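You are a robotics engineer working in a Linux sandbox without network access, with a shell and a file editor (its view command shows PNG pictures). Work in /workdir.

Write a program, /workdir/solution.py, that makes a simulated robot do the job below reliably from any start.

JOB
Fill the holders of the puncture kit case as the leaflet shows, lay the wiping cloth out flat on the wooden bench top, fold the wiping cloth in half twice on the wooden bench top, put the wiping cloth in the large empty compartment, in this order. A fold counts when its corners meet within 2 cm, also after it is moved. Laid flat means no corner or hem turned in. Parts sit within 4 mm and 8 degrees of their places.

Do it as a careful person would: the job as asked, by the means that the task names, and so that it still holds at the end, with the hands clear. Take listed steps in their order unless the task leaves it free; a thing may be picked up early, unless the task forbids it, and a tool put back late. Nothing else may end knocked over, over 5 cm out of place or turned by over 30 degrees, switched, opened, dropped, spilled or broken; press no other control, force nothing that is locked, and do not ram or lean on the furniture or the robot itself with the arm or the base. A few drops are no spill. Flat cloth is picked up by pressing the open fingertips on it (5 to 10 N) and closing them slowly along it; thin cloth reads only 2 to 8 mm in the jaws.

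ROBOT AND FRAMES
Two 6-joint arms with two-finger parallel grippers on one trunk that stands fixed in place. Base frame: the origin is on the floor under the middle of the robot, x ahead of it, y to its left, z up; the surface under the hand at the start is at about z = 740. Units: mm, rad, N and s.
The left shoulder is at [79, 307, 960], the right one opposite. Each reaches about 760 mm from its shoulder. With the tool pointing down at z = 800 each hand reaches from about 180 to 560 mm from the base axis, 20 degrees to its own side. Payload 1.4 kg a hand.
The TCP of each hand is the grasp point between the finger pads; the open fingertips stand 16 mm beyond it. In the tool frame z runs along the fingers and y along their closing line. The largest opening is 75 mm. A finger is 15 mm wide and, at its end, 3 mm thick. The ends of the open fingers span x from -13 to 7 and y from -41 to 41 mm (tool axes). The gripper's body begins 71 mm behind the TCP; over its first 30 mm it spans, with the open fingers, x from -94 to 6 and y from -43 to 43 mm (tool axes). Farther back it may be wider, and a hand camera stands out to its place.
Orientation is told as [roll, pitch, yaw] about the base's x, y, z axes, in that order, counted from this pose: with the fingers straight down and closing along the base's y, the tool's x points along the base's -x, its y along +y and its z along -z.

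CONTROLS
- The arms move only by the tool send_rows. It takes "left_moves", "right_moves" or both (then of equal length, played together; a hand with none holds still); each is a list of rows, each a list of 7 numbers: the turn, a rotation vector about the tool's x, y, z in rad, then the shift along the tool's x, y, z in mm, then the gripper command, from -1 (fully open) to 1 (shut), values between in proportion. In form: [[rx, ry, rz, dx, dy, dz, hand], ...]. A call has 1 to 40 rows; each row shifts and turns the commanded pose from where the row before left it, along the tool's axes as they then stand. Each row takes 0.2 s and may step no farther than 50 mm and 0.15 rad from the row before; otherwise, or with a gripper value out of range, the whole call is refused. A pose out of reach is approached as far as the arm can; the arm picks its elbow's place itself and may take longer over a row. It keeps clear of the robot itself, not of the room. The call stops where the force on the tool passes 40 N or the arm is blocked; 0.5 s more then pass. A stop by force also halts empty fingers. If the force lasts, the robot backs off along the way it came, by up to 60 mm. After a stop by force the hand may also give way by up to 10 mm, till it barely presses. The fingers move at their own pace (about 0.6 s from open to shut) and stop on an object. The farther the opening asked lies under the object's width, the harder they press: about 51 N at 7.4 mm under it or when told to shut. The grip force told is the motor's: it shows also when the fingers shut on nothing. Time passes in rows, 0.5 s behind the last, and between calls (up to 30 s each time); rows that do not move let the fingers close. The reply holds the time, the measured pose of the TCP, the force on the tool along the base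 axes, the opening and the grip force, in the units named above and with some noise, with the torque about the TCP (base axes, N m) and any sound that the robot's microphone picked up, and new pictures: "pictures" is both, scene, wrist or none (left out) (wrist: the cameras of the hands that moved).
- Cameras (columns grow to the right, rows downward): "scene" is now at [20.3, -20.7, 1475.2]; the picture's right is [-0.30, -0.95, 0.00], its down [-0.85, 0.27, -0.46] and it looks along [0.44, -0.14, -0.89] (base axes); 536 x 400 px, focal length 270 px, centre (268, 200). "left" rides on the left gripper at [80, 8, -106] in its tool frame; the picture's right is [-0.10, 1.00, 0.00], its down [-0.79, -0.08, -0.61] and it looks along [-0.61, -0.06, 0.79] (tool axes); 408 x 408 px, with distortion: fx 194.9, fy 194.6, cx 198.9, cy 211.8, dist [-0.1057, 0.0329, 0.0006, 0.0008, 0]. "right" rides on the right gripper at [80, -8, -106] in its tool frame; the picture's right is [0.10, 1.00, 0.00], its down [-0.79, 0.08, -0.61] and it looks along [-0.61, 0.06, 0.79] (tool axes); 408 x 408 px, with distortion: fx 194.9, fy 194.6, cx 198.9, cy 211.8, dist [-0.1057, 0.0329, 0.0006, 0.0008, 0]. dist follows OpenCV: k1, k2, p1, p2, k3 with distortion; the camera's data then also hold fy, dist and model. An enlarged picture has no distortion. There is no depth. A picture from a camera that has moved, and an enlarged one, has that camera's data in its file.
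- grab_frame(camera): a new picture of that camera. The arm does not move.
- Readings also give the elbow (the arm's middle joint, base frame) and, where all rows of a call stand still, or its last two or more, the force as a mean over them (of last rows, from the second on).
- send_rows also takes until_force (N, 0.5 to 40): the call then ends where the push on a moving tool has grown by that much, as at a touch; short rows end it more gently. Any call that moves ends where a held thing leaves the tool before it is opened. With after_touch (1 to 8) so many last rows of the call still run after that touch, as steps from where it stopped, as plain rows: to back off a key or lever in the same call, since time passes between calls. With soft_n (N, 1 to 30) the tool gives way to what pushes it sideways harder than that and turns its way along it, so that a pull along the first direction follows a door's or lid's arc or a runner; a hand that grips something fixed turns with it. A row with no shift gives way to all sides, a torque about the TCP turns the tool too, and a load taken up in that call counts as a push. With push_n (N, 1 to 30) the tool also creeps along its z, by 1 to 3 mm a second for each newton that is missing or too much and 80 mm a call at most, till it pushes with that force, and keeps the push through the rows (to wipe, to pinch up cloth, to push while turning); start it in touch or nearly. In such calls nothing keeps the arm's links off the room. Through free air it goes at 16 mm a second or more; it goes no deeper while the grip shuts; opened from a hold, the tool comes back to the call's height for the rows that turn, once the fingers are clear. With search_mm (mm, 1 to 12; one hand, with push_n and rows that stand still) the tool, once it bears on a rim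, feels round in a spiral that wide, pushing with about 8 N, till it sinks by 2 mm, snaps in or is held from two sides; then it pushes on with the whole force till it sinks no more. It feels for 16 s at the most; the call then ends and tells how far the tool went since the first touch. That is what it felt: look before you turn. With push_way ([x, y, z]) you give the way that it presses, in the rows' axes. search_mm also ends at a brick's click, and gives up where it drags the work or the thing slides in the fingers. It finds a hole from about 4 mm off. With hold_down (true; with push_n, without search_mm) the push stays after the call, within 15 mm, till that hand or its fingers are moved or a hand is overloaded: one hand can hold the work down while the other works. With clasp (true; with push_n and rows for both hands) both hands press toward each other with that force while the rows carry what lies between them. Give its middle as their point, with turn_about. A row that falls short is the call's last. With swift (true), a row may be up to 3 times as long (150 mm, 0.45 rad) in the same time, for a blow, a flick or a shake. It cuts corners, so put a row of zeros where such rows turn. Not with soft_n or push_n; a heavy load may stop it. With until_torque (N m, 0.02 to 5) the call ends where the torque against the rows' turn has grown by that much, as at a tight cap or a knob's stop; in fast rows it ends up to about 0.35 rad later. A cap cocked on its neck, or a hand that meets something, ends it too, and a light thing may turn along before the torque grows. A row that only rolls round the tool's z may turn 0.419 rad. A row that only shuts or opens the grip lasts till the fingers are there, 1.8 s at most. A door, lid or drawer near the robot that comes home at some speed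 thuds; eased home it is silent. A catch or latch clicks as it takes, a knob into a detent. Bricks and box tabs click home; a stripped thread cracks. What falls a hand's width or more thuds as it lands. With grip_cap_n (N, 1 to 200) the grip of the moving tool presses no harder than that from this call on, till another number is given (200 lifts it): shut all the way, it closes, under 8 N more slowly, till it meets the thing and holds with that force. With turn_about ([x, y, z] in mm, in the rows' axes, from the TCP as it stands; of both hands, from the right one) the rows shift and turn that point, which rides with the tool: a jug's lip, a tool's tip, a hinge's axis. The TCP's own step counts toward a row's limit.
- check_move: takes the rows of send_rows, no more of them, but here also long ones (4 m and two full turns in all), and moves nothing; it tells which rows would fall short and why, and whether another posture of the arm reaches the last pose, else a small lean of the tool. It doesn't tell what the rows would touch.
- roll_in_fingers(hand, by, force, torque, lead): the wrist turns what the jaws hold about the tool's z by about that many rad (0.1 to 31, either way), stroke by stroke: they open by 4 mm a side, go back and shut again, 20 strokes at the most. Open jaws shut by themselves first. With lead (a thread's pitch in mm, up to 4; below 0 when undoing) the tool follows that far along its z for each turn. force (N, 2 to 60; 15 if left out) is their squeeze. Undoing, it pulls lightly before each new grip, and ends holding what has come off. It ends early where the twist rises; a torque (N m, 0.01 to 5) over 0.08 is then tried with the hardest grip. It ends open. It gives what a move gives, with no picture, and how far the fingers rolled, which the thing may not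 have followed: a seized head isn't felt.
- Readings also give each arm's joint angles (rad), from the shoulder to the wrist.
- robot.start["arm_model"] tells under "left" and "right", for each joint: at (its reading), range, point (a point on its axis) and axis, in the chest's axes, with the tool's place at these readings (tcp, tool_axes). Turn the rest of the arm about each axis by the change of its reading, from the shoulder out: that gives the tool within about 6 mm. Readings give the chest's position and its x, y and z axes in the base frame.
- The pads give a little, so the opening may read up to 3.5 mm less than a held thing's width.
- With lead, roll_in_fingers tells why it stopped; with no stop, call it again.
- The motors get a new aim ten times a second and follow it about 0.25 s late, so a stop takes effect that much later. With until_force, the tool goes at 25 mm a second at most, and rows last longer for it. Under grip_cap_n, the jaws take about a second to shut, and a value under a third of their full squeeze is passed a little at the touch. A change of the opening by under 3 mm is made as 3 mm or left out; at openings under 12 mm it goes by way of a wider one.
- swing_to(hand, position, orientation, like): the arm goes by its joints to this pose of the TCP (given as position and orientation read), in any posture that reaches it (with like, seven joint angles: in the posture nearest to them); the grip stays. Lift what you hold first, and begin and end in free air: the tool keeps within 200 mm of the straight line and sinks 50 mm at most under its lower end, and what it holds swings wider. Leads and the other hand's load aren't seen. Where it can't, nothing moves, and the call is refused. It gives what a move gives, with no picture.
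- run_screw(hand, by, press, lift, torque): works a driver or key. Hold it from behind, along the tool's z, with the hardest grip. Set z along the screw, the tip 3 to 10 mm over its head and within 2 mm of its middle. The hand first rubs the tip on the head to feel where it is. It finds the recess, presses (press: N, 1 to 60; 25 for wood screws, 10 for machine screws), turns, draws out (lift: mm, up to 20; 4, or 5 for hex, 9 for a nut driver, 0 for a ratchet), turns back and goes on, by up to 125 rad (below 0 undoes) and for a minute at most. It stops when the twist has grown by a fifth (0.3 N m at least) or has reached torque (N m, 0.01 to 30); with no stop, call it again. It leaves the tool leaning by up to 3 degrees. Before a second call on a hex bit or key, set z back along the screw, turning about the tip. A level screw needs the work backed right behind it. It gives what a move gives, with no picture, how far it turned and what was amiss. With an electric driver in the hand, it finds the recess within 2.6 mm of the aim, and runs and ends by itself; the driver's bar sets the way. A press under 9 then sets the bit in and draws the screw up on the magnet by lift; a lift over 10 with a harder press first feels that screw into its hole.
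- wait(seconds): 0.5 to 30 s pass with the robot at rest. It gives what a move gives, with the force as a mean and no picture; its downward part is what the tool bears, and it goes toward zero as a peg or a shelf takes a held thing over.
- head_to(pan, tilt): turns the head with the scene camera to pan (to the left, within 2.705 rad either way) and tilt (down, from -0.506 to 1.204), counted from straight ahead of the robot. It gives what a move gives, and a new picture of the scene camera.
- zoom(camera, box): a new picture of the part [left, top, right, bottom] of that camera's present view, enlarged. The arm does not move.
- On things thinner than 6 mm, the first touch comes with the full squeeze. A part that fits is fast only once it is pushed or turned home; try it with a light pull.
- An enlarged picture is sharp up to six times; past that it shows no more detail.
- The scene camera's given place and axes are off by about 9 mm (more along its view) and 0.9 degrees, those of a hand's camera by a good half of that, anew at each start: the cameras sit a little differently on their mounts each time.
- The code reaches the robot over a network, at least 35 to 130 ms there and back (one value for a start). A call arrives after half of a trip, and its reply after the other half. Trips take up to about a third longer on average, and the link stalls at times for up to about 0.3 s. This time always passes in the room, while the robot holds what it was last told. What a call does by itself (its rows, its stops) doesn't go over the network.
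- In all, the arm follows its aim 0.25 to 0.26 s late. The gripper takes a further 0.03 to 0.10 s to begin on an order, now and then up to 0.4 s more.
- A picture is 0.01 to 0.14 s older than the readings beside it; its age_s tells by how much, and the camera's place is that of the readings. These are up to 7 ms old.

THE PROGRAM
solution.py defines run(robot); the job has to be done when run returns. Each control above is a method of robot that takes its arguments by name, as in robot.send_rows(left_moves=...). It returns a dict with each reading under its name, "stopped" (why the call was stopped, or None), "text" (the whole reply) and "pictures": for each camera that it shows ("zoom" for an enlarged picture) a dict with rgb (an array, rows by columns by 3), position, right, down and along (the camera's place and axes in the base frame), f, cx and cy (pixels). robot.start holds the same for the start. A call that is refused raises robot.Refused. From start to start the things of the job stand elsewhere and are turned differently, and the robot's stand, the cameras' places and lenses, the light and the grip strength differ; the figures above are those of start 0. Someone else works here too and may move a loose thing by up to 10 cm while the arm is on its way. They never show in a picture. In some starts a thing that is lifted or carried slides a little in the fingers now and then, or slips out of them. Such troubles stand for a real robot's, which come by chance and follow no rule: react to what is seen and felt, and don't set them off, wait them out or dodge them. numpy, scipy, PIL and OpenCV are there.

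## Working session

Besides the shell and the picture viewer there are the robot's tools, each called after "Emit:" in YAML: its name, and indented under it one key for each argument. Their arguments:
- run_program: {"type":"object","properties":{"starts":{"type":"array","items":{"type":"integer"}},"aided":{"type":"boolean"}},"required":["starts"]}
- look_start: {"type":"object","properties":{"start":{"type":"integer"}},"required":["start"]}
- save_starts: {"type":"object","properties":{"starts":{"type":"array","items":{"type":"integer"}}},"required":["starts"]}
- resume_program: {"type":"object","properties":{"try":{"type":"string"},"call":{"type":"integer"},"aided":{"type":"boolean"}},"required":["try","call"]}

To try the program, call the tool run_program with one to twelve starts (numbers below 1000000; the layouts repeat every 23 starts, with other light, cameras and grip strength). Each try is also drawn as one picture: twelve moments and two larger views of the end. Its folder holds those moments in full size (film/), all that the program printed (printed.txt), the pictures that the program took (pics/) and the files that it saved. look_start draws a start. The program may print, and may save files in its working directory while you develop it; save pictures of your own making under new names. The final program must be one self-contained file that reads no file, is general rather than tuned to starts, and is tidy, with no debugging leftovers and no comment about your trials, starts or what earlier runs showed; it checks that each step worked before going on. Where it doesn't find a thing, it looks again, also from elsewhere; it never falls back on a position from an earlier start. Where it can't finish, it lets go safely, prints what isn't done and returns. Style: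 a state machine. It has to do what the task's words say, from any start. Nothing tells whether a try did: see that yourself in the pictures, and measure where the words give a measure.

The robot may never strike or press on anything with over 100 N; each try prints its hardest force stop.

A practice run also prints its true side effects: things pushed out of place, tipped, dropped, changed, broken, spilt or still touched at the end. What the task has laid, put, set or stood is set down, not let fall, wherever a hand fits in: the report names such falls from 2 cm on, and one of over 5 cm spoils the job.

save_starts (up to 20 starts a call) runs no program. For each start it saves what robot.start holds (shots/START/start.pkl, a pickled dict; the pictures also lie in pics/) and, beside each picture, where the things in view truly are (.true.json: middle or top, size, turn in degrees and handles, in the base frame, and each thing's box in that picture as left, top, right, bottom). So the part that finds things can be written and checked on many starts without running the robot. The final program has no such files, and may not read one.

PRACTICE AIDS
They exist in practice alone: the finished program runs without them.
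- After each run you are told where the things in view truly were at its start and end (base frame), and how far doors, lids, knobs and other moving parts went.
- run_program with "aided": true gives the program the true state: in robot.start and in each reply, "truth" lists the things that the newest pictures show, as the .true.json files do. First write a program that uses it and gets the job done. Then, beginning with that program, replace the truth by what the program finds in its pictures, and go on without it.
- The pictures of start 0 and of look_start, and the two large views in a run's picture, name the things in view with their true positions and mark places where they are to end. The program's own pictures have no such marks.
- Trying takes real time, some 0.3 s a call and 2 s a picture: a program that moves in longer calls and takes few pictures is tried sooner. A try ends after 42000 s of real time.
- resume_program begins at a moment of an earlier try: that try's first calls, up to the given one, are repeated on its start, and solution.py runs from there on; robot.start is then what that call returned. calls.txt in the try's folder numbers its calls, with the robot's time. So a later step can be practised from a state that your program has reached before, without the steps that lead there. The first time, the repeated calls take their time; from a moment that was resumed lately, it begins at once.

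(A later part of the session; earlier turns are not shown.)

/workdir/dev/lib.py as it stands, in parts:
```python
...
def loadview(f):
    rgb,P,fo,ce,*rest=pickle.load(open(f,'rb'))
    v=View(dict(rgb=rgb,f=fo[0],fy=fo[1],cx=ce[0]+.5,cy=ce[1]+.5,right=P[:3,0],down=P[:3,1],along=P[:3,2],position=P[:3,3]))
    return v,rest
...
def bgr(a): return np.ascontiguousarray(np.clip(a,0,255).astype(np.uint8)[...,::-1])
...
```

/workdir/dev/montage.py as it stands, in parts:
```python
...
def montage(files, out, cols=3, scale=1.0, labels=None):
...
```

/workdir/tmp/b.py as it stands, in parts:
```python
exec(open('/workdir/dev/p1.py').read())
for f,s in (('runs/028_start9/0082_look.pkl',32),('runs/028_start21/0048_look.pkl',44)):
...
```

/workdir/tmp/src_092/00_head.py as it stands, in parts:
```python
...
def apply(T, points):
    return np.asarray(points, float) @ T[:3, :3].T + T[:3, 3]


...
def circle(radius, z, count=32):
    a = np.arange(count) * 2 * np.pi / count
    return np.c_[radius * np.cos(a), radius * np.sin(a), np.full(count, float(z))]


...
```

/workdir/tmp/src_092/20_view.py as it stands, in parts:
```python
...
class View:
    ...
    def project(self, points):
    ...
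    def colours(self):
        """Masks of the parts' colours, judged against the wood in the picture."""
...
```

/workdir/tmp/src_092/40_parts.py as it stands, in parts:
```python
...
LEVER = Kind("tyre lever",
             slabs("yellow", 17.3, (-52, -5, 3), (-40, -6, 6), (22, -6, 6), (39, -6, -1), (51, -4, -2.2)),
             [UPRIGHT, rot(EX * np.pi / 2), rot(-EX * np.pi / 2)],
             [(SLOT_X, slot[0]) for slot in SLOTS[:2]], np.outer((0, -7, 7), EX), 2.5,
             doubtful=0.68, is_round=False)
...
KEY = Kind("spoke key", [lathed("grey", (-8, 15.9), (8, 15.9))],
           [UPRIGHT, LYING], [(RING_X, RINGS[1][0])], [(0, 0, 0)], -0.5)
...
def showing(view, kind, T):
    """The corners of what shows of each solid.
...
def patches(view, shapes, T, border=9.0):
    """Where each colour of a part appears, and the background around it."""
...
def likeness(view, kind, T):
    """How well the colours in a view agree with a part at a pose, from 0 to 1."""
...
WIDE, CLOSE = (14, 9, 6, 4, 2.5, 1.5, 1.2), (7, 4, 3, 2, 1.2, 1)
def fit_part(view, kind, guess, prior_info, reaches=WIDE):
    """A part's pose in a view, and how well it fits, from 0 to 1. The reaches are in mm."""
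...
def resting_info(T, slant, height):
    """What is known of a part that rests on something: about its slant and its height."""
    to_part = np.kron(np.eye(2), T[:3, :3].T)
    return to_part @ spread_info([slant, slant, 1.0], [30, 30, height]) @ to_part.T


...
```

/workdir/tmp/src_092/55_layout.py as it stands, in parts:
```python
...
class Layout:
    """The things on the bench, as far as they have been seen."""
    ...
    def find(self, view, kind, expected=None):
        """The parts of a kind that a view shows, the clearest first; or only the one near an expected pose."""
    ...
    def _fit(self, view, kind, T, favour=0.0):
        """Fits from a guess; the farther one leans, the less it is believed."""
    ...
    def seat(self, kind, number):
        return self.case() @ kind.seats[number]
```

View /workdir/tmp/m.png

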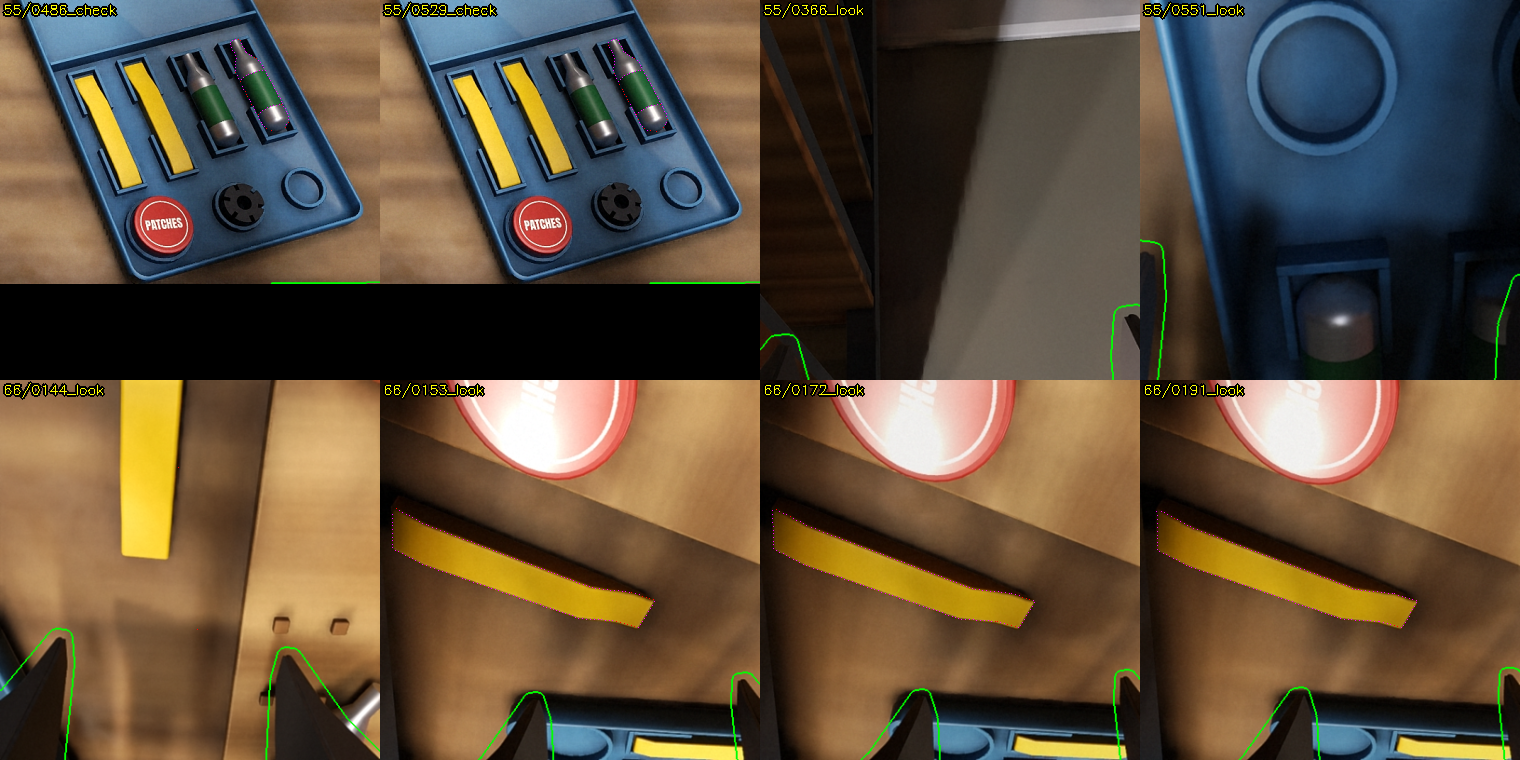

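```bash
cd /workdir && grep -E "fits tyre|look tyre|SETB|GRASP" runs/092_start66/printed.txt | awk -F'[[ ]+' '{n=($2=="~")?$3:$2} n==153||n==172||n==191||n==305||(n>=322&&n<=330)' | cut -c1-140; cat dev/p1.py | cut -c1-200 | head -12; sed -n '/def colours/,/def shades/p' src/20_view.py; sed -n '/^def hues/,/^$/p' src/20_view.py
cat > tmp/t8.py <<'EOF'
exec(open('/workdir/dev/p1.py').read())
v,r=loadview('runs/092_start66/0153_look.pkl');v.clear=r[0].astype(np.float32);T=r[-1]
S,sc=fit_part(v,LEVER,T,resting_info(T,0.03,5),CLOSE);print(sc,likeness(v,LEVER,S),S[:3,3])
masks,around=patches(v,showing(v,LEVER,S),S);print(v.colours['ground'][around].mean(),v.colours['yellow'][masks['yellow']].mean(),v.colours['yellow'][around].mean())
ims=[bgr(v.rgb),bgr(np.dstack([v.colours['yellow'],v.colours['ground'],around])*255)]
v,r=loadview('runs/092_start55/0529_case.pkl');C=r[-1];v,r=loadview('runs/092_start55/0529_check.pkl');v.clear=r[0].astype(np.float32)
class Cal: case=staticmethod(lambda:C)
L=Layout(Cal);seat=C@KEY.seats[0]
for p in L.find(v,KEY,seat)+L._fit(v,KEY,seat,0.07):
    print(p.score,p.place-seat[:3,3])
    c=v.project(seat[:3,3]).astype(int);im=cv2.resize(bgr(v.rgb)[c[1]-60:c[1]+60,c[0]-60:c[0]+60],None,fx=4,fy=4)
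    for TT,col in((p.pose,(255,0,255)),(seat,(0,255,0))):
        for q in (v.project(apply(TT,circle(15.9,8,40)))-c+60.5)*4: cv2.circle(im,tuple(q.astype(int)),1,col)
    ims.append(im)
montage([cv2.resize(i,(330,330)) for i in ims],'/workdir/tmp/m.png',4,1,list('abcd'))
EOF
python3 tmp/t8.py
```

```text
  ~[153 232s] fits tyre lever [0.95 0.72]
[153 232s] SETBACK the tyre lever is not where it was seen
  ~[172 274s] fits tyre lever [0.96 0.7 ]
[172 274s] SETBACK the tyre lever is not where it was seen
  ~[191 315s] fits tyre lever [0.97 0.7 ]
[191 315s] SETBACK the tyre lever is not where it was seen
  ~[305 571s] fits tyre lever [0.96 0.72]
[305 571s] SETBACK the tyre lever is not where it was seen
exec(open('/workdir/dev/lib.py').read())
KN={k.name:k for k in KINDS}
def drawfit(v,kind,T,size=150,lab=''):
    c=v.project(T[:3,3]);r=(kind.radius+10)*v.scale_at(T[:3,3]);k=size/(2*r)
    M=np.array([[k,0,size/2-k*c[0]],[0,k,size/2-k*c[1]]]);im=cv2.warpAffine(bgr(v.smooth if k<0.8 else v.rgb),M,(size,size))
    eye=apply(inverse(T),v.pose[:3,3])
    for s in kind.solids:
        P,p,n=outline(v,T,s.points,4/k);keep=np.ones(len(P),bool)
        for o in kind.solids: keep&=~o.blocks(P,eye)
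        for q in p[keep]:
            q=np.round(M@np.r_[q,1]).astype(int)
            if (q>=0).all() and (q<size).all(): im[q[1],q[0]]=(255,0,255)
    def colours(self):
        """Masks of the parts' colours, judged against the wood in the picture."""
        red, green, blue = np.moveaxis(self.smooth, -1, 0)
        redness, warmth = hues(self.smooth)
        value, depth = self.smooth.max(-1), redness + warmth
        yellowness, orangeness = (2 * green - red - blue) / (green + 150), (red - blue) / (red + 150)
        wood = is_wood(self.smooth) & (self.clear > 0) & (value > 50)

        def of_wood(image, percent, usual):
            return np.percentile(image[wood], percent) if wood.mean() > 0.15 else usual

        yellow = (warmth > 0.9) | (yellowness > of_wood(yellowness, 80, 0.07) + 0.055)
        orange = (depth > 1.5) | (orangeness > of_wood(orangeness, 80, 0.2) + 0.07)
        black = (value < 0.6 * of_wood(value, 50, 130)) & (np.abs(depth + 0.08) < 0.35) & (redness > -0.25)
        pale = np.abs(depth + 0.08) < 0.08 + 0.45 * of_wood(depth, 30, 0.5)
        return {"yellow": yellow & (redness < 0.32 * warmth) & (redness > -0.2) & (warmth > 0.2),
                "orange": orange & (redness > 0.32 * warmth) & (redness < 1.25 * warmth) & (value > 50),
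                "green": (redness < -0.2) & (warmth > 0.1),
                "red": (redness > 0.3) & (redness > 0.15 + 1.2 * warmth) & (value > 25),
                "grey": black | pale,
                "pale": pale,
                "ground": (warmth > 0.1) & (redness < 0.1 + warmth) & (depth < 1.6) | (self.blueness > 0.1)}


def sample(image, pixels):
    """Interpolated values of an image at an array of (column, row) places."""
    grid = np.asarray(pixels, np.float32)
    if grid.size == 0:
        return np.zeros(grid.shape[:-1] + image.shape[2:], np.float32)
    values = cv2.remap(image, grid if grid.ndim == 3 else grid.reshape(-1, 1, 2), None,
                       cv2.INTER_LINEAR, borderMode=cv2.BORDER_REPLICATE)
    return values.reshape(grid.shape[:-1] + image.shape[2:])


def profiles(image, pixels, normals, offsets):
    return sample(image, pixels[:, None] + normals[:, None] * offsets[..., None])


def peaks(scores, offsets):
    """For each row of scores, the offset and the height of its highest point."""
    at = np.clip(scores.argmax(1), 1, len(offsets) - 2)
    before, top, after = (scores[np.arange(len(at)), at + k] for k in (-1, 0, 1))
    fine = np.clip(0.5 * (before - after) / np.minimum(before - 2 * top + after, -1e-6), -1, 1)
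    height = np.where((top >= before) & (top >= after), top, 0.0)
    return offsets[at] + fine * (offsets[1] - offsets[0]), height


def outline(view, T, solid, spacing=4.0):
    """Points along the outline of a convex solid: on the solid, in the picture, outward normals."""
    pixels = view.project(apply(T, solid))
    hull = cv2.convexHull(pixels.astype(np.float32), returnPoints=False).ravel()
    hull = np.r_[hull, hull[0]]
    sides = np.diff(pixels[hull], axis=0)
    run = np.r_[0, np.cumsum(np.linalg.norm(sides, axis=1) + 1e-6)]
    count = int(np.clip(run[-1] / spacing, 12, 500))
    at = (np.arange(count) + 0.5) * run[-1] / count
    points = np.stack([np.interp(at, run, solid[hull, k]) for k in range(3)], 1)
    normals = unit(sides[np.searchsorted(run, at) - 1]) @ [[0, -1], [1, 0]]
    return points, view.project(apply(T, points)), normals


class Edges:
    """Model points with the places across their edges at which a view shows them."""

    def __init__(self, view, points, normals, seen, weights):
        keep = weights > 0
        self.view, self.sought = view, len(points)
        self.points, self.normals = points[keep], normals[keep]
        self.seen, self.weights = seen[keep], weights[keep]

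    def errors(self, T):
        return ((self.view.project(apply(T, self.points)) - self.seen) * self.normals).sum(1)


def solve_pose(T, edges, prior, prior_info, tolerance, swelling=False):
    """Robust least squares for a pose; gives it with the information that the edges hold.

    With swelling, an outline that appears thicker or thinner all round does not count against a pose.
    """
    def errors(at):
        return np.concatenate([e.errors(at) for e in edges])

    weights = np.concatenate([e.weights for e in edges])
    nudges = np.diag([1e-4] * 3 + [1e-2] * 3)
    for limit in (2.0 * tolerance, 1.4 * tolerance, tolerance):
        error = errors(T)
        slope = np.stack([(errors(stepped(T, n)) - error) / n.sum() for n in nudges], 1)
        trust = weights / (1 + (error / limit) ** 2) ** 2 / max(tolerance, 1.0) ** 2
        slope -= swelling * (trust @ slope) / (trust.sum() + 1)
        weighted = slope.T * trust
        info = weighted @ slope
        pull = weighted @ error + prior_info @ step_between(prior, T)
        T = stepped(T, -np.linalg.solve(info + prior_info, pull))
    return T, info


def agreement(T, edges, tolerance, swelling=0.0):
    """How many of the model's points lie on an edge, and how many were sought."""
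    errors = np.concatenate([e.errors(T) for e in edges])
    if len(errors):
        errors -= np.clip(np.median(errors), -swelling, swelling)
    return (np.abs(errors) < tolerance).sum(), sum(e.sought for e in edges)


def spread_info(turn, shift):
    return np.diag(1.0 / np.r_[np.broadcast_to(turn, 3), np.broadcast_to(shift, 3)] ** 2)


def level_grid(centre, half, pitch, z):
    """A square of points at height z: rows run along x, columns along y."""
    steps = np.arange(-half, half + pitch / 2, pitch)
    x, y = np.meshgrid(centre[0] + steps, centre[1] + steps, indexing="ij")
    return np.stack([x, y, np.full_like(x, z)], -1)



def disc(radius):
    return cv2.getStructuringElement(cv2.MORPH_ELLIPSE, (2 * radius + 1, 2 * radius + 1))


def morph(mask, kind, radius):
    return cv2.morphologyEx(mask.astype(np.uint8), kind, disc(max(int(round(radius)), 1))) > 0


def largest(mask):
    labels, _ = ndimage.label(mask)
    return labels == np.bincount(labels.ravel(), minlength=2)[1:].argmax() + 1


def hues(rgb):
    """How much red outweighs green, and green blue."""
    red, green, blue = np.moveaxis(np.log(rgb + 4), -1, 0)
    return red - green, green - blue


def is_wood(rgb):
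    redness, warmth = hues(rgb)
    return (warmth > 0.1) & (warmth < 0.6) & (redness > -0.03) & (redness < 0.1 + 0.8 * warmth)
def hues(rgb):
    """How much red outweighs green, and green blue."""
    red, green, blue = np.moveaxis(np.log(rgb + 4), -1, 0)
    return red - green, green - blue

0.9510114671709269 0.9762974711428319 [200.71 -62.72 745.16]
0.7310554199654742 0.9870824053452116 0.021727483778796356
  ~[0 0s] fits spoke key [0.66 0.69]
0.6941718845070552 [-3.78  3.51 -0.13]
0.6941718845070552 [-3.78  3.51 -0.13]
```

View /workdir/tmp/m.png

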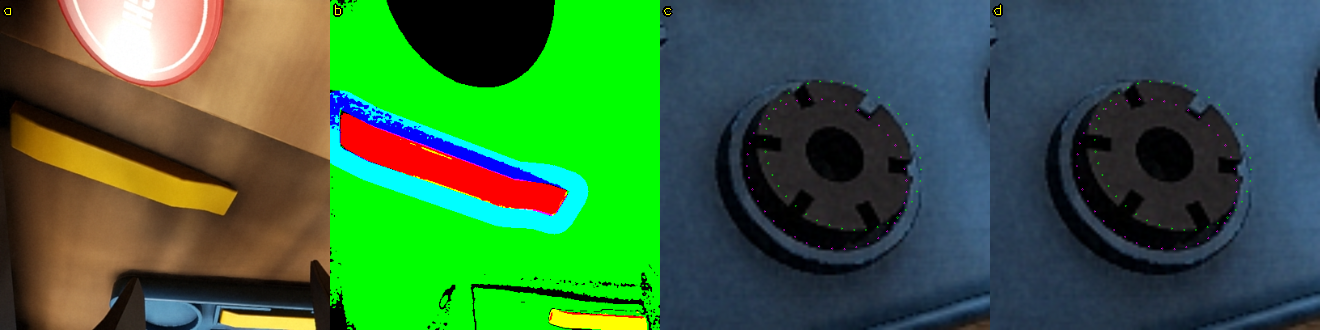

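```bash
cd /workdir && wc -l src/*.py && cat src/83_filler.py
```

```text
   105 src/00_head.py
   140 src/10_arm.py
   214 src/20_view.py
   138 src/30_case.py
    42 src/35_board.py
   236 src/40_parts.py
   198 src/50_cloth.py
    69 src/55_layout.py
   132 src/60_calib.py
   260 src/70_rig.py
   117 src/80_job.py
   114 src/82_planner.py
   366 src/83_filler.py
   218 src/85_clothhands.py
   279 src/87_clothwork.py
   149 src/90_machine.py
  2777 total


class Filler:
    """Finds the parts and seats them in their holders."""
    SQUEEZE, LOOSE, PRESS = 25.0, 12.0, 2.8

    def __init__(self, rig, bench):
        self.rig, self.bench, self.layout = rig, bench, Layout(rig.calibration)
        self.seated = set()  # of (kind, number of the holder)
        self.attempts = Counter()
        self.doubted = []  # parts that were seen but could not be picked
        self.holder = self.part = self.grasp = None

    # Looking

    def survey(self):
        """Measure the case, the parts, the board and the cloth with the scene camera."""
        rig, layout = self.rig, self.layout
        rig.park(*HANDS)
        self.bench.check_case()
        covered = spot_cloth(rig.turn_head(*HEAD_POSES[0]))
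        layout.cloth = np.zeros((0, 3)) if covered is None else covered
        case = layout.case()[:3, 3]
        views = [rig.zoom_on([370, case[1] + aside, BENCH_Z], 215) for aside in (330, 20)] + [self.bench.view_holders()]
        layout.parts = self._parts_in(views)
        loose = [part.place for part in layout.parts if outside(layout.case(), CASE_HALF, part.place) > 0]
        near = np.mean(loose or [[320, case[1] + 280, 0]], 0) if layout.board is None else layout.board[:3, 3]
        board = spot_board(views[0], near)
        if board is not None:
            moved = layout.board is None or np.linalg.norm(board[:3, 3] - near) > 6
            layout.board = board
            if moved:
                layout.parts = self._parts_in(views)
        if layout.board is None:
            raise Setback("the parts board was not found")
        seen = self._see_case(views[2], layout.case())
        self.seated = {holder for holder in self.seated if self._sits(views[2], seen, holder, 4.2) is True}
        trace("survey", [(p.kind.name[-3:], int(p.place[0]), int(p.place[1]), round(p.score, 2)) for p in layout.parts], board is None)

    def _parts_in(self, views, known=()):
        parts = []
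        for kind in KINDS:
            own = [part for part in known if part.kind is kind]
            for part in sorted((p for view in views for p in self.layout.find(view, kind)), key=lambda p: -p.score):
                if all(np.linalg.norm(apply(p.pose, p.kind.cloud) - part.place, axis=1).min() > 0.35 * kind.width
                       for p in own + parts):
                    own.append(part)
            parts += sorted(own, key=lambda p: self._doubts(p) - p.score)[:len(kind.seats)]
        return parts

    def _doubts(self, part):
        return sum(p.kind is part.kind and np.linalg.norm(p.place - part.place) < 15 for p in self.doubted)

    def _part_in(self, holder):
        seat = self.layout.seat(*holder)[:3, 3]
        return next((p for p in self.layout.parts if p.kind is holder[0] and np.linalg.norm(p.place - seat) < 16), None)

    def _sits(self, view, case, holder, limit):
        """Whether a part appears level and within so many mm of its seat; None if it cannot be made out."""
        kind, number = holder
        seat = case @ kind.seats[number]
        found = self.layout.find(view, kind, seat)
        trace_fit("check", view, kind, found[0].pose if found else seat)
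        if not found:
            trace("CHECK", kind.name, limit, "unseen", true_part(kind, number))
            return None
        T = found[0].pose
        moves = apply(turned_about(seat, -kind.turn_onto(T, seat), seat[:3, 3]), kind.corners) - apply(seat, kind.corners)
        sight = unit(seat[:3, 3] - view.pose[:3, 3])
        shift, sway = (np.linalg.norm(np.cross(m, sight), axis=-1).max() for m in (T[:3, 3] - seat[:3, 3], moves))
        trace("CHECK", kind.name, limit, found[0].score, shift, sway, true_part(kind, number))
        return bool(max(shift, sway * (2.2 if kind is LEVER and self.attempts[holder] < 3 else 1)) < limit)

    def _other_views(self):
        """Views of what the deck hides from the scene camera, and of the rest of the bench."""
        rig, y = self.rig, self.layout.board[1, 3]
        for aside in (70, -70, 210, -210):
            hand = "left" if y + aside > -30 else "right"
            rig.park(other(hand))
            rig.jaws[hand] = 75.0
            rig.travel(hand, tool_pose([275, y + aside, 850], 0.0, -0.35), rest=1)
            yield rig.look(hand)
        rig.park(*HANDS)
        for pan, tilt in HEAD_POSES:
            wide = rig.turn_head(pan, tilt)
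            for corner in product((0, 0.275, 0.55), (0.1, 0.35)):
                yield rig.zoom("scene", np.r_[corner, np.add(corner, 0.45)] * np.tile(wide.size, 2))

    def empty(self):
        return [(kind, k) for kind in KINDS for k in range(len(kind.seats)) if (kind, k) not in self.seated]

    def choose(self):
        """Take on the next empty holder and a part for it; False if all are filled."""
        empty = self.empty()
        if not empty:
            return False
        kind, views = empty[0][0], self._other_views()
        for looks, view in enumerate(chain([None], views)):
            if view is not None:
                self.layout.parts = self._parts_in([view], self.layout.parts)
            placed = [self._part_in(holder) for holder in self.seated]
            free = [part for part in self.layout.parts if part.kind is kind and part not in placed]
            sure = [part for part in free if part.score > kind.doubtful and not self._doubts(part)]
            if sure and (looks >= 2 or self.seated or len(self.layout.parts) == len(empty)) or free and looks >= 4:
                break
        if not free:
            raise Setback(f"no {kind.name} was found")
        pairs = product([holder for holder in empty if holder[0] is kind], sure or free)
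        self.holder, self.part = min(pairs, key=lambda pair: self._awkwardness(*pair) + 4 * self._doubts(pair[1]))
        return True

    def _awkwardness(self, holder, part):
        if self._part_in(holder):
            return -1 if self._part_in(holder) is part else 9
        return np.linalg.norm(part.kind.turn_onto(part.pose, self.layout.seat(*holder)))

    def _planner(self):
        return Planner(self.rig, self.layout, self.part, self.layout.seat(*self.holder), self.holds())

    def _in_sight(self, hand, T):
        """A pose of a hand, moved ahead until the deck is out of its camera's way."""
        for _ in range(2):
            T = self.rig.leaned(hand, self.rig.off_deck(hand, shifted(T, EX * max(190 - apply(T, CAMERA)[0], 0))), 0.05)
        return T

    def _look_at_part(self, hand, T):
        """Measure the part anew from about this pose of a hand."""
        rig, part = self.rig, self.part
        T = self._in_sight(hand, T)
        while hand_clearance(T, 75.0, self.layout.clutter()) < 10:
            T = self._in_sight(hand, rig.raised(hand, T, T[2, 3] + 5))
        rig.park(other(hand))
        rig.jaws[hand] = 75.0
        rig.travel(hand, T, 835.0, rest=1)
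        view = rig.zoom_on(apply(part.pose, part.kind.corners), 28, hand)
        found = self.layout.find(view, part.kind, part.pose)
        trace_fit("look", view, part.kind, found[0].pose if found else part.pose)
        least = part.kind.doubtful - 0.08 * (self._doubts(part) - 1)
        if not found or found[0].score < least or np.linalg.norm(found[0].place - part.place) > 20:
            raise Setback(f"the {part.kind.name} is not where it was seen")
        trace("look", part.kind.name, found[0].score, found[0].place - part.place, part.kind.turn_onto(found[0].pose, part.pose), np.linalg.norm(part.kind.lean(found[0].pose)))
        part.pose = found[0].pose
        return unit(part.place - view.pose[:3, 3])

    def _look_from_aside(self):
        """A lever shows only from the side which end is its tip."""
        part = self.part
        for _ in range(2):
            options = []
            for hand, yaw, tilt in product(HANDS, np.radians(np.arange(0, 360, 20)), (0.15, 0.3, 0.45, 0.6)):
                T = self._in_sight(hand, tool_pose(part.place, yaw, tilt) @ pose(UPRIGHT, [-12, 0, -65]))
                profile = abs(unit(part.place - apply(T, CAMERA)) @ part.pose[:3, 1])
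                options.append((tilt - 4 * min(profile, 0.6) + 10 * max(0.25 - self.rig.margin(hand, T, 10), 0), hand, T))
            if abs(self._look_at_part(*min(options, key=by_first)[1:]) @ part.pose[:3, 1]) > 0.35:
                return

    # Picking

    def pick(self):
        """Grip the chosen part, lift it and see how it is held."""
        rig, part, grasp = self.rig, self.part, None
        self.doubted.append(copy(part))
        if part.kind is LEVER:
            self._look_from_aside()
        for _ in range(4):
            before, grasp = grasp, self._best_grasp(grasp)
            if before and before.hand == grasp.hand and self._change(before, grasp) < 1:
                break
            self._look_at_part(grasp.hand, shifted(grasp.tool, EZ * 35))
        hand, tool, width = grasp.hand, grasp.tool, np.ptp(apply(grasp.hold, part.kind.corners)[:, 1])
        trace("GRASP", part.kind.name, hand, grasp.cost, "yaw", heading(-tool[:3, 0]), "tilt", -tool[2, 0], "sway", tool[2, 1])
        rig.jaws[hand] = width + np.clip(hand_clearance(tool, width, self.layout.clutter(part)), 7, 14)
        rig.go({hand: [rig.raised(hand, tool, rig.at(hand)[2, 3])]}, 80, rest=1)
        rig.go({hand: [rig.above(hand, tool, 25)]}, 80, rest=1)
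        rig.ease(hand, shifted(tool, EZ * 5), 2.0, 12.0)
        rig.ease(hand, tool, 0.7, 3.0)
        rig.set_jaws(hand, 0.0, loaded=True, grip_cap_n=self.SQUEEZE)
        hold = inverse(rig.at(hand)) @ tool @ grasp.hold
        hold[1, 3] = 0
        if abs(hold[2, 1]) < 0.1:
            hold = turned_about(hold, turn_between(hold[:3, 1], EY * np.sign(hold[1, 1])), hold[:3, 3])
        self.grasp = grasp._replace(hold=hold)
        trace("gripped", rig.width(hand), width, rig.at(hand)[:3, 3] - tool[:3, 3])
        if not min(width, part.kind.width) - 6 < rig.width(hand) < width + 3.5:
            raise Setback(f"the {part.kind.name} was not gripped")
        self.doubted.pop()
        lifted = rig.above(hand, tool, 25)
        rig.go({hand: [lifted]}, 70)
        if apply(lifted, CAMERA)[0] < 185:
            self._carry(self._in_sight(hand, shifted(lifted, EZ * 25)), 0)

    @staticmethod
    def _change(before, grasp):
        return np.linalg.norm(step_between(before.tool, grasp.tool) / ([0.45] * 3 + [20] * 3))

    def _best_grasp(self, before):
        """The best grasp, with a liking for the one chosen before."""
        grasps = self._planner().first_grasps()
        if not grasps:
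            raise Setback(f"there is no way to grip the {self.part.kind.name}")
        if before:
            grasps.sort(key=lambda g: g.cost + 0.5 * min(self._change(before, g) + 2 * (g.hand != before.hand), 2))
        return grasps[0]

    def holds(self):
        return self.grasp is not None and self.rig.width(self.grasp.hand) > 6

    def _see_hold(self, margin=20):
        """Measure how the part sits in the fingers; gives the view."""
        rig, kind, (_, hand, _, hold) = self.rig, self.part.kind, self.grasp
        if not self.holds():
            raise Setback(f"the {kind.name} slipped from the fingers")
        tool = rig.at(hand)
        view = rig.zoom_on(apply(tool @ hold, kind.corners), margin, hand)
        to_part = np.kron(np.eye(2), hold[:3, :3].T)
        info = to_part @ spread_info([0.012, 0.012, 0.02], [1.2, 0.6, 0.8]) @ to_part.T
        fits = [fit_part(view, kind, tool @ hold, info, CLOSE[1:]), (tool @ hold, kind.doubtful + 0.05)]
        for turn, along, out in product((0, -0.35, 0.35), (0, -9, 9), (0, 7)):
            slid = tool @ shifted(turned_about(hold, EY * turn, TIPS), [along, 0, out])
            T, score = fit_part(view, kind, slid, info / 60, CLOSE)
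            fits.append((T, score - 0.12))
            if fits[0][1] > kind.doubtful + 0.12:
                break
        T, score = max(fits, key=itemgetter(1))
        trace("hold", score, fits[0][1], (inverse(tool) @ T)[:3, 3] - hold[:3, 3], np.linalg.norm(kind.turn_onto(T, tool @ hold)) * 57, rig.width(hand))
        trace_fit("hold", view, kind, T)
        self.grasp = self.grasp._replace(hold=inverse(tool) @ T)
        return view

    # Placing

    def _carry(self, tool, rise):
        """Bring the part so many mm over a pose of the hand, no higher than what lies on the way demands."""
        rig, (_, hand, _, hold) = self.rig, self.grasp
        target = rig.above(hand, tool, rise)
        things = np.r_[self.layout.clutter(self.part), self.layout.walls()]
        tree, load, start = cKDTree(things), apply(hold, self.part.kind.cloud), rig.at(hand)
        for height in np.arange(BENCH_Z + 50, BENCH_Z + 140, 10):
            ends = [rig.raised(hand, T, height) for T in (start, target)]
            path = ends[:1] + rig.route(hand, ends[1], 0.0, ends[0])
            passed = [stepped(a, step_between(a, b) * share) for a, b in zip(path, path[1:]) for share in np.arange(8) / 7]
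            if all(min(hand_clearance(T, rig.width(hand), things), tree.query(apply(T, load))[0].min()) > 12 for T in passed):
                break
        rig.go({hand: path + [target]}, 120, rest=1)

    def place(self):
        """Seat the held part, or else set it down where it can be gripped better."""
        self._see_hold()
        planner = self._planner()
        seating = planner.seating(self.grasp)
        ways = planner.detours([self.grasp._replace(cost=0)]) if seating.cost > 3 else []
        trace("PLACE", seating.cost, ways and ways[0][0])
        if ways and ways[0][0] < 1.5 * seating.cost:
            self._carry(ways[0][2].tool, 25)
            self._set_down(ways[0][2].tool)
        elif np.isfinite(seating.cost):
            self._carry(seating.tool, 30)
            self._seat(seating.tool)
        else:
            raise Setback(f"the {self.part.kind.name} cannot be placed as it is held")

    def _set_down(self, tool):
        hand = self.grasp.hand
        self.rig.move({hand: [shifted(tool, EZ * 5), pressing(hand, tool, 2.0)]}, 40, loaded=True)
        self._release(12.0)

    def _release(self, play):
        rig, hand = self.rig, self.grasp.hand
        here = rig.at(hand)
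        rig.move({hand: [here]}, 40, loaded=True)
        rig.work_jaws(max(rig.width(hand), self.part.kind.width) + play, {hand: here})
        self.grasp = None
        rig.move({hand: [rig.above(hand, here, rise) for rise in (15, 35)]}, 70, rest=1)

    def put_back(self):
        """Set down whatever part is held, where it was taken."""
        if self.holds():
            if np.linalg.norm(self.rig.at(self.grasp.hand)[:2, 3] - self.grasp.tool[:2, 3]) > 10:
                self._carry(self.grasp.tool, 25)
            self._set_down(self.grasp.tool)
        elif self.grasp is not None:
            self._release(12.0)

    def _without_parts(self, view):
        view = copy(view)
        view.clear = view.clear.copy()
        view.hide([apply(part.pose, part.kind.corners) for part in self.layout.parts], 2)
        return view

    def _see_case(self, view, guess):
        """The case's pose in a close view."""
        view = self._without_parts(view)
        T, _, share = fit_case_widely(view, guess, 0.015, 0.6)
        trace("case", share, step_between(guess, T) * [57, 57, 57, 1, 1, 1], level=2)
        trace_case(view, T)
        return T if share > 0.3 else guess

    def _aim(self, case):
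        """The case's pose as the hand's camera shows it, and the pose of the hand that seats the part."""
        view, (kind, number) = self._see_hold(45), self.holder
        tool = self.rig.at(self.grasp.hand)
        T = self.part.pose = tool @ self.grasp.hold
        case = self._see_case(view, case)
        seat = case @ kind.seats[number]
        axis = 2 if kind.is_round else 0
        return case, shifted(turned_about(tool, turn_between(T[:3, axis], seat[:3, axis]), T[:3, 3]), seat[:3, 3] - T[:3, 3])

    def _seat(self, target):
        rig, hand, (kind, number) = self.rig, self.grasp.hand, self.holder
        known = self.layout.case()
        self.part.pose = rig.at(hand) @ self.grasp.hold
        view = self._without_parts(rig.look(hand))
        case = self.bench.sight_case(hand, view, least=0.35)
        if case is None:
            rig.calibration.move_case(known)
            case = self.bench.sight_case(hand, view, 0.06, 0.5)
        if case is None or np.linalg.norm((case @ inverse(known) @ target - target)[:3, 3]) > 25:
            raise Setback("the case is not where it was seen")
        target = case @ inverse(known) @ target
        for vigour in (2.4, 3.2):
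            rig.move({hand: [shifted(target, EZ * 13)]}, 60, rest=1)
            case, target = self._aim(case)
            entry = shifted(target, -2 * (kind is CARTRIDGE) * case[:3, 0])  # a round end finds its own way in
            rig.ease(hand, shifted(entry, EZ * 3), 0.5, 2.0)
            trace_seat(self, "over", case, target)
            rig.move({hand: [pressing(hand, entry, self.PRESS)]}, 30, rest=1, loaded=True)
            trace("SEAT", kind.name, int(vigour), rig.at(hand)[:3, 3] - target[:3, 3])
            trace_seat(self, "pressed", case, target)
            self._jiggle(hand, entry, vigour, -case[:3, 0])
            trace("SEARCHED", rig.at(hand)[:3, 3] - target[:3, 3])
            trace_seat(self, "stirred", case, target)
            off = rig.at(hand)[:3, 3] - target[:3, 3]
            if off[2] < 2.5 and np.linalg.norm(off[:2]) < 3.8:
                break
        self._release(6.0)
        rig.calibration.unsettle_case()
        self.attempts[self.holder] += 1
        self.part.pose = case @ kind.seats[number]
        view = self._look_back(hand, target)
        limit = min(3.1 + 0.4 * self.attempts[self.holder], 4.2)
        if off[2] > 5.5 or self._sits(view, self._see_case(view, case), self.holder, limit) is False:
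            raise Setback(f"the {kind.name} does not sit in its holder")
        self.seated.add(self.holder)

    def _jiggle(self, hand, tool, force, rearward):
        """Press the part down and work it to and fro, so that it slips off a holder's wall into its seat."""
        across = level(heading(tool[:3, 1]))
        along = np.cross(EZ, across) * np.sign(np.cross(EZ, across) @ rearward)
        path = []
        for step in range(1, 37):
            swell = force * min(0.6 + step / 40, 1, (36 - step) / 6)
            aside = swell * (along * np.sin(step * np.pi / 8) + 0.4 * across * np.sin(step * 1.3))
            turn = 0.015 * swell * (EZ * np.sin(step) + across * np.sin(step * 1.7))
            T = turned_about(pressing(hand, tool, self.PRESS, aside), turn, apply(tool, TIPS))
            path.append(self.rig.off_deck(hand, T, self.rig.width(hand), 5))
        squeeze = self.LOOSE if self.part.kind is LEVER else self.SQUEEZE  # a lever has to pivot in the fingers
        self.rig.move({hand: path}, 60, rest=1, loaded=True, grip_cap_n=squeeze)

    def _look_back(self, hand, tool):
        """A view of the part that was let go at this pose of the hand."""
        rig = self.rig
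        above = rig.raised(hand, tool, tool[2, 3] + 50 + 15 * (self.part.kind is GLUE))
        ahead = self._in_sight(hand, shifted(above, unit(above[:3, 0] * [-1, -1, 0]) * 35))
        rig.go({hand: [ahead if rig.margin(hand, ahead) > 0.05 else self._in_sight(hand, above)]})
        rig.set_jaws(hand, 75.0, 2)
        return rig.zoom_on(apply(self.part.pose, self.part.kind.corners), 45, hand)
```

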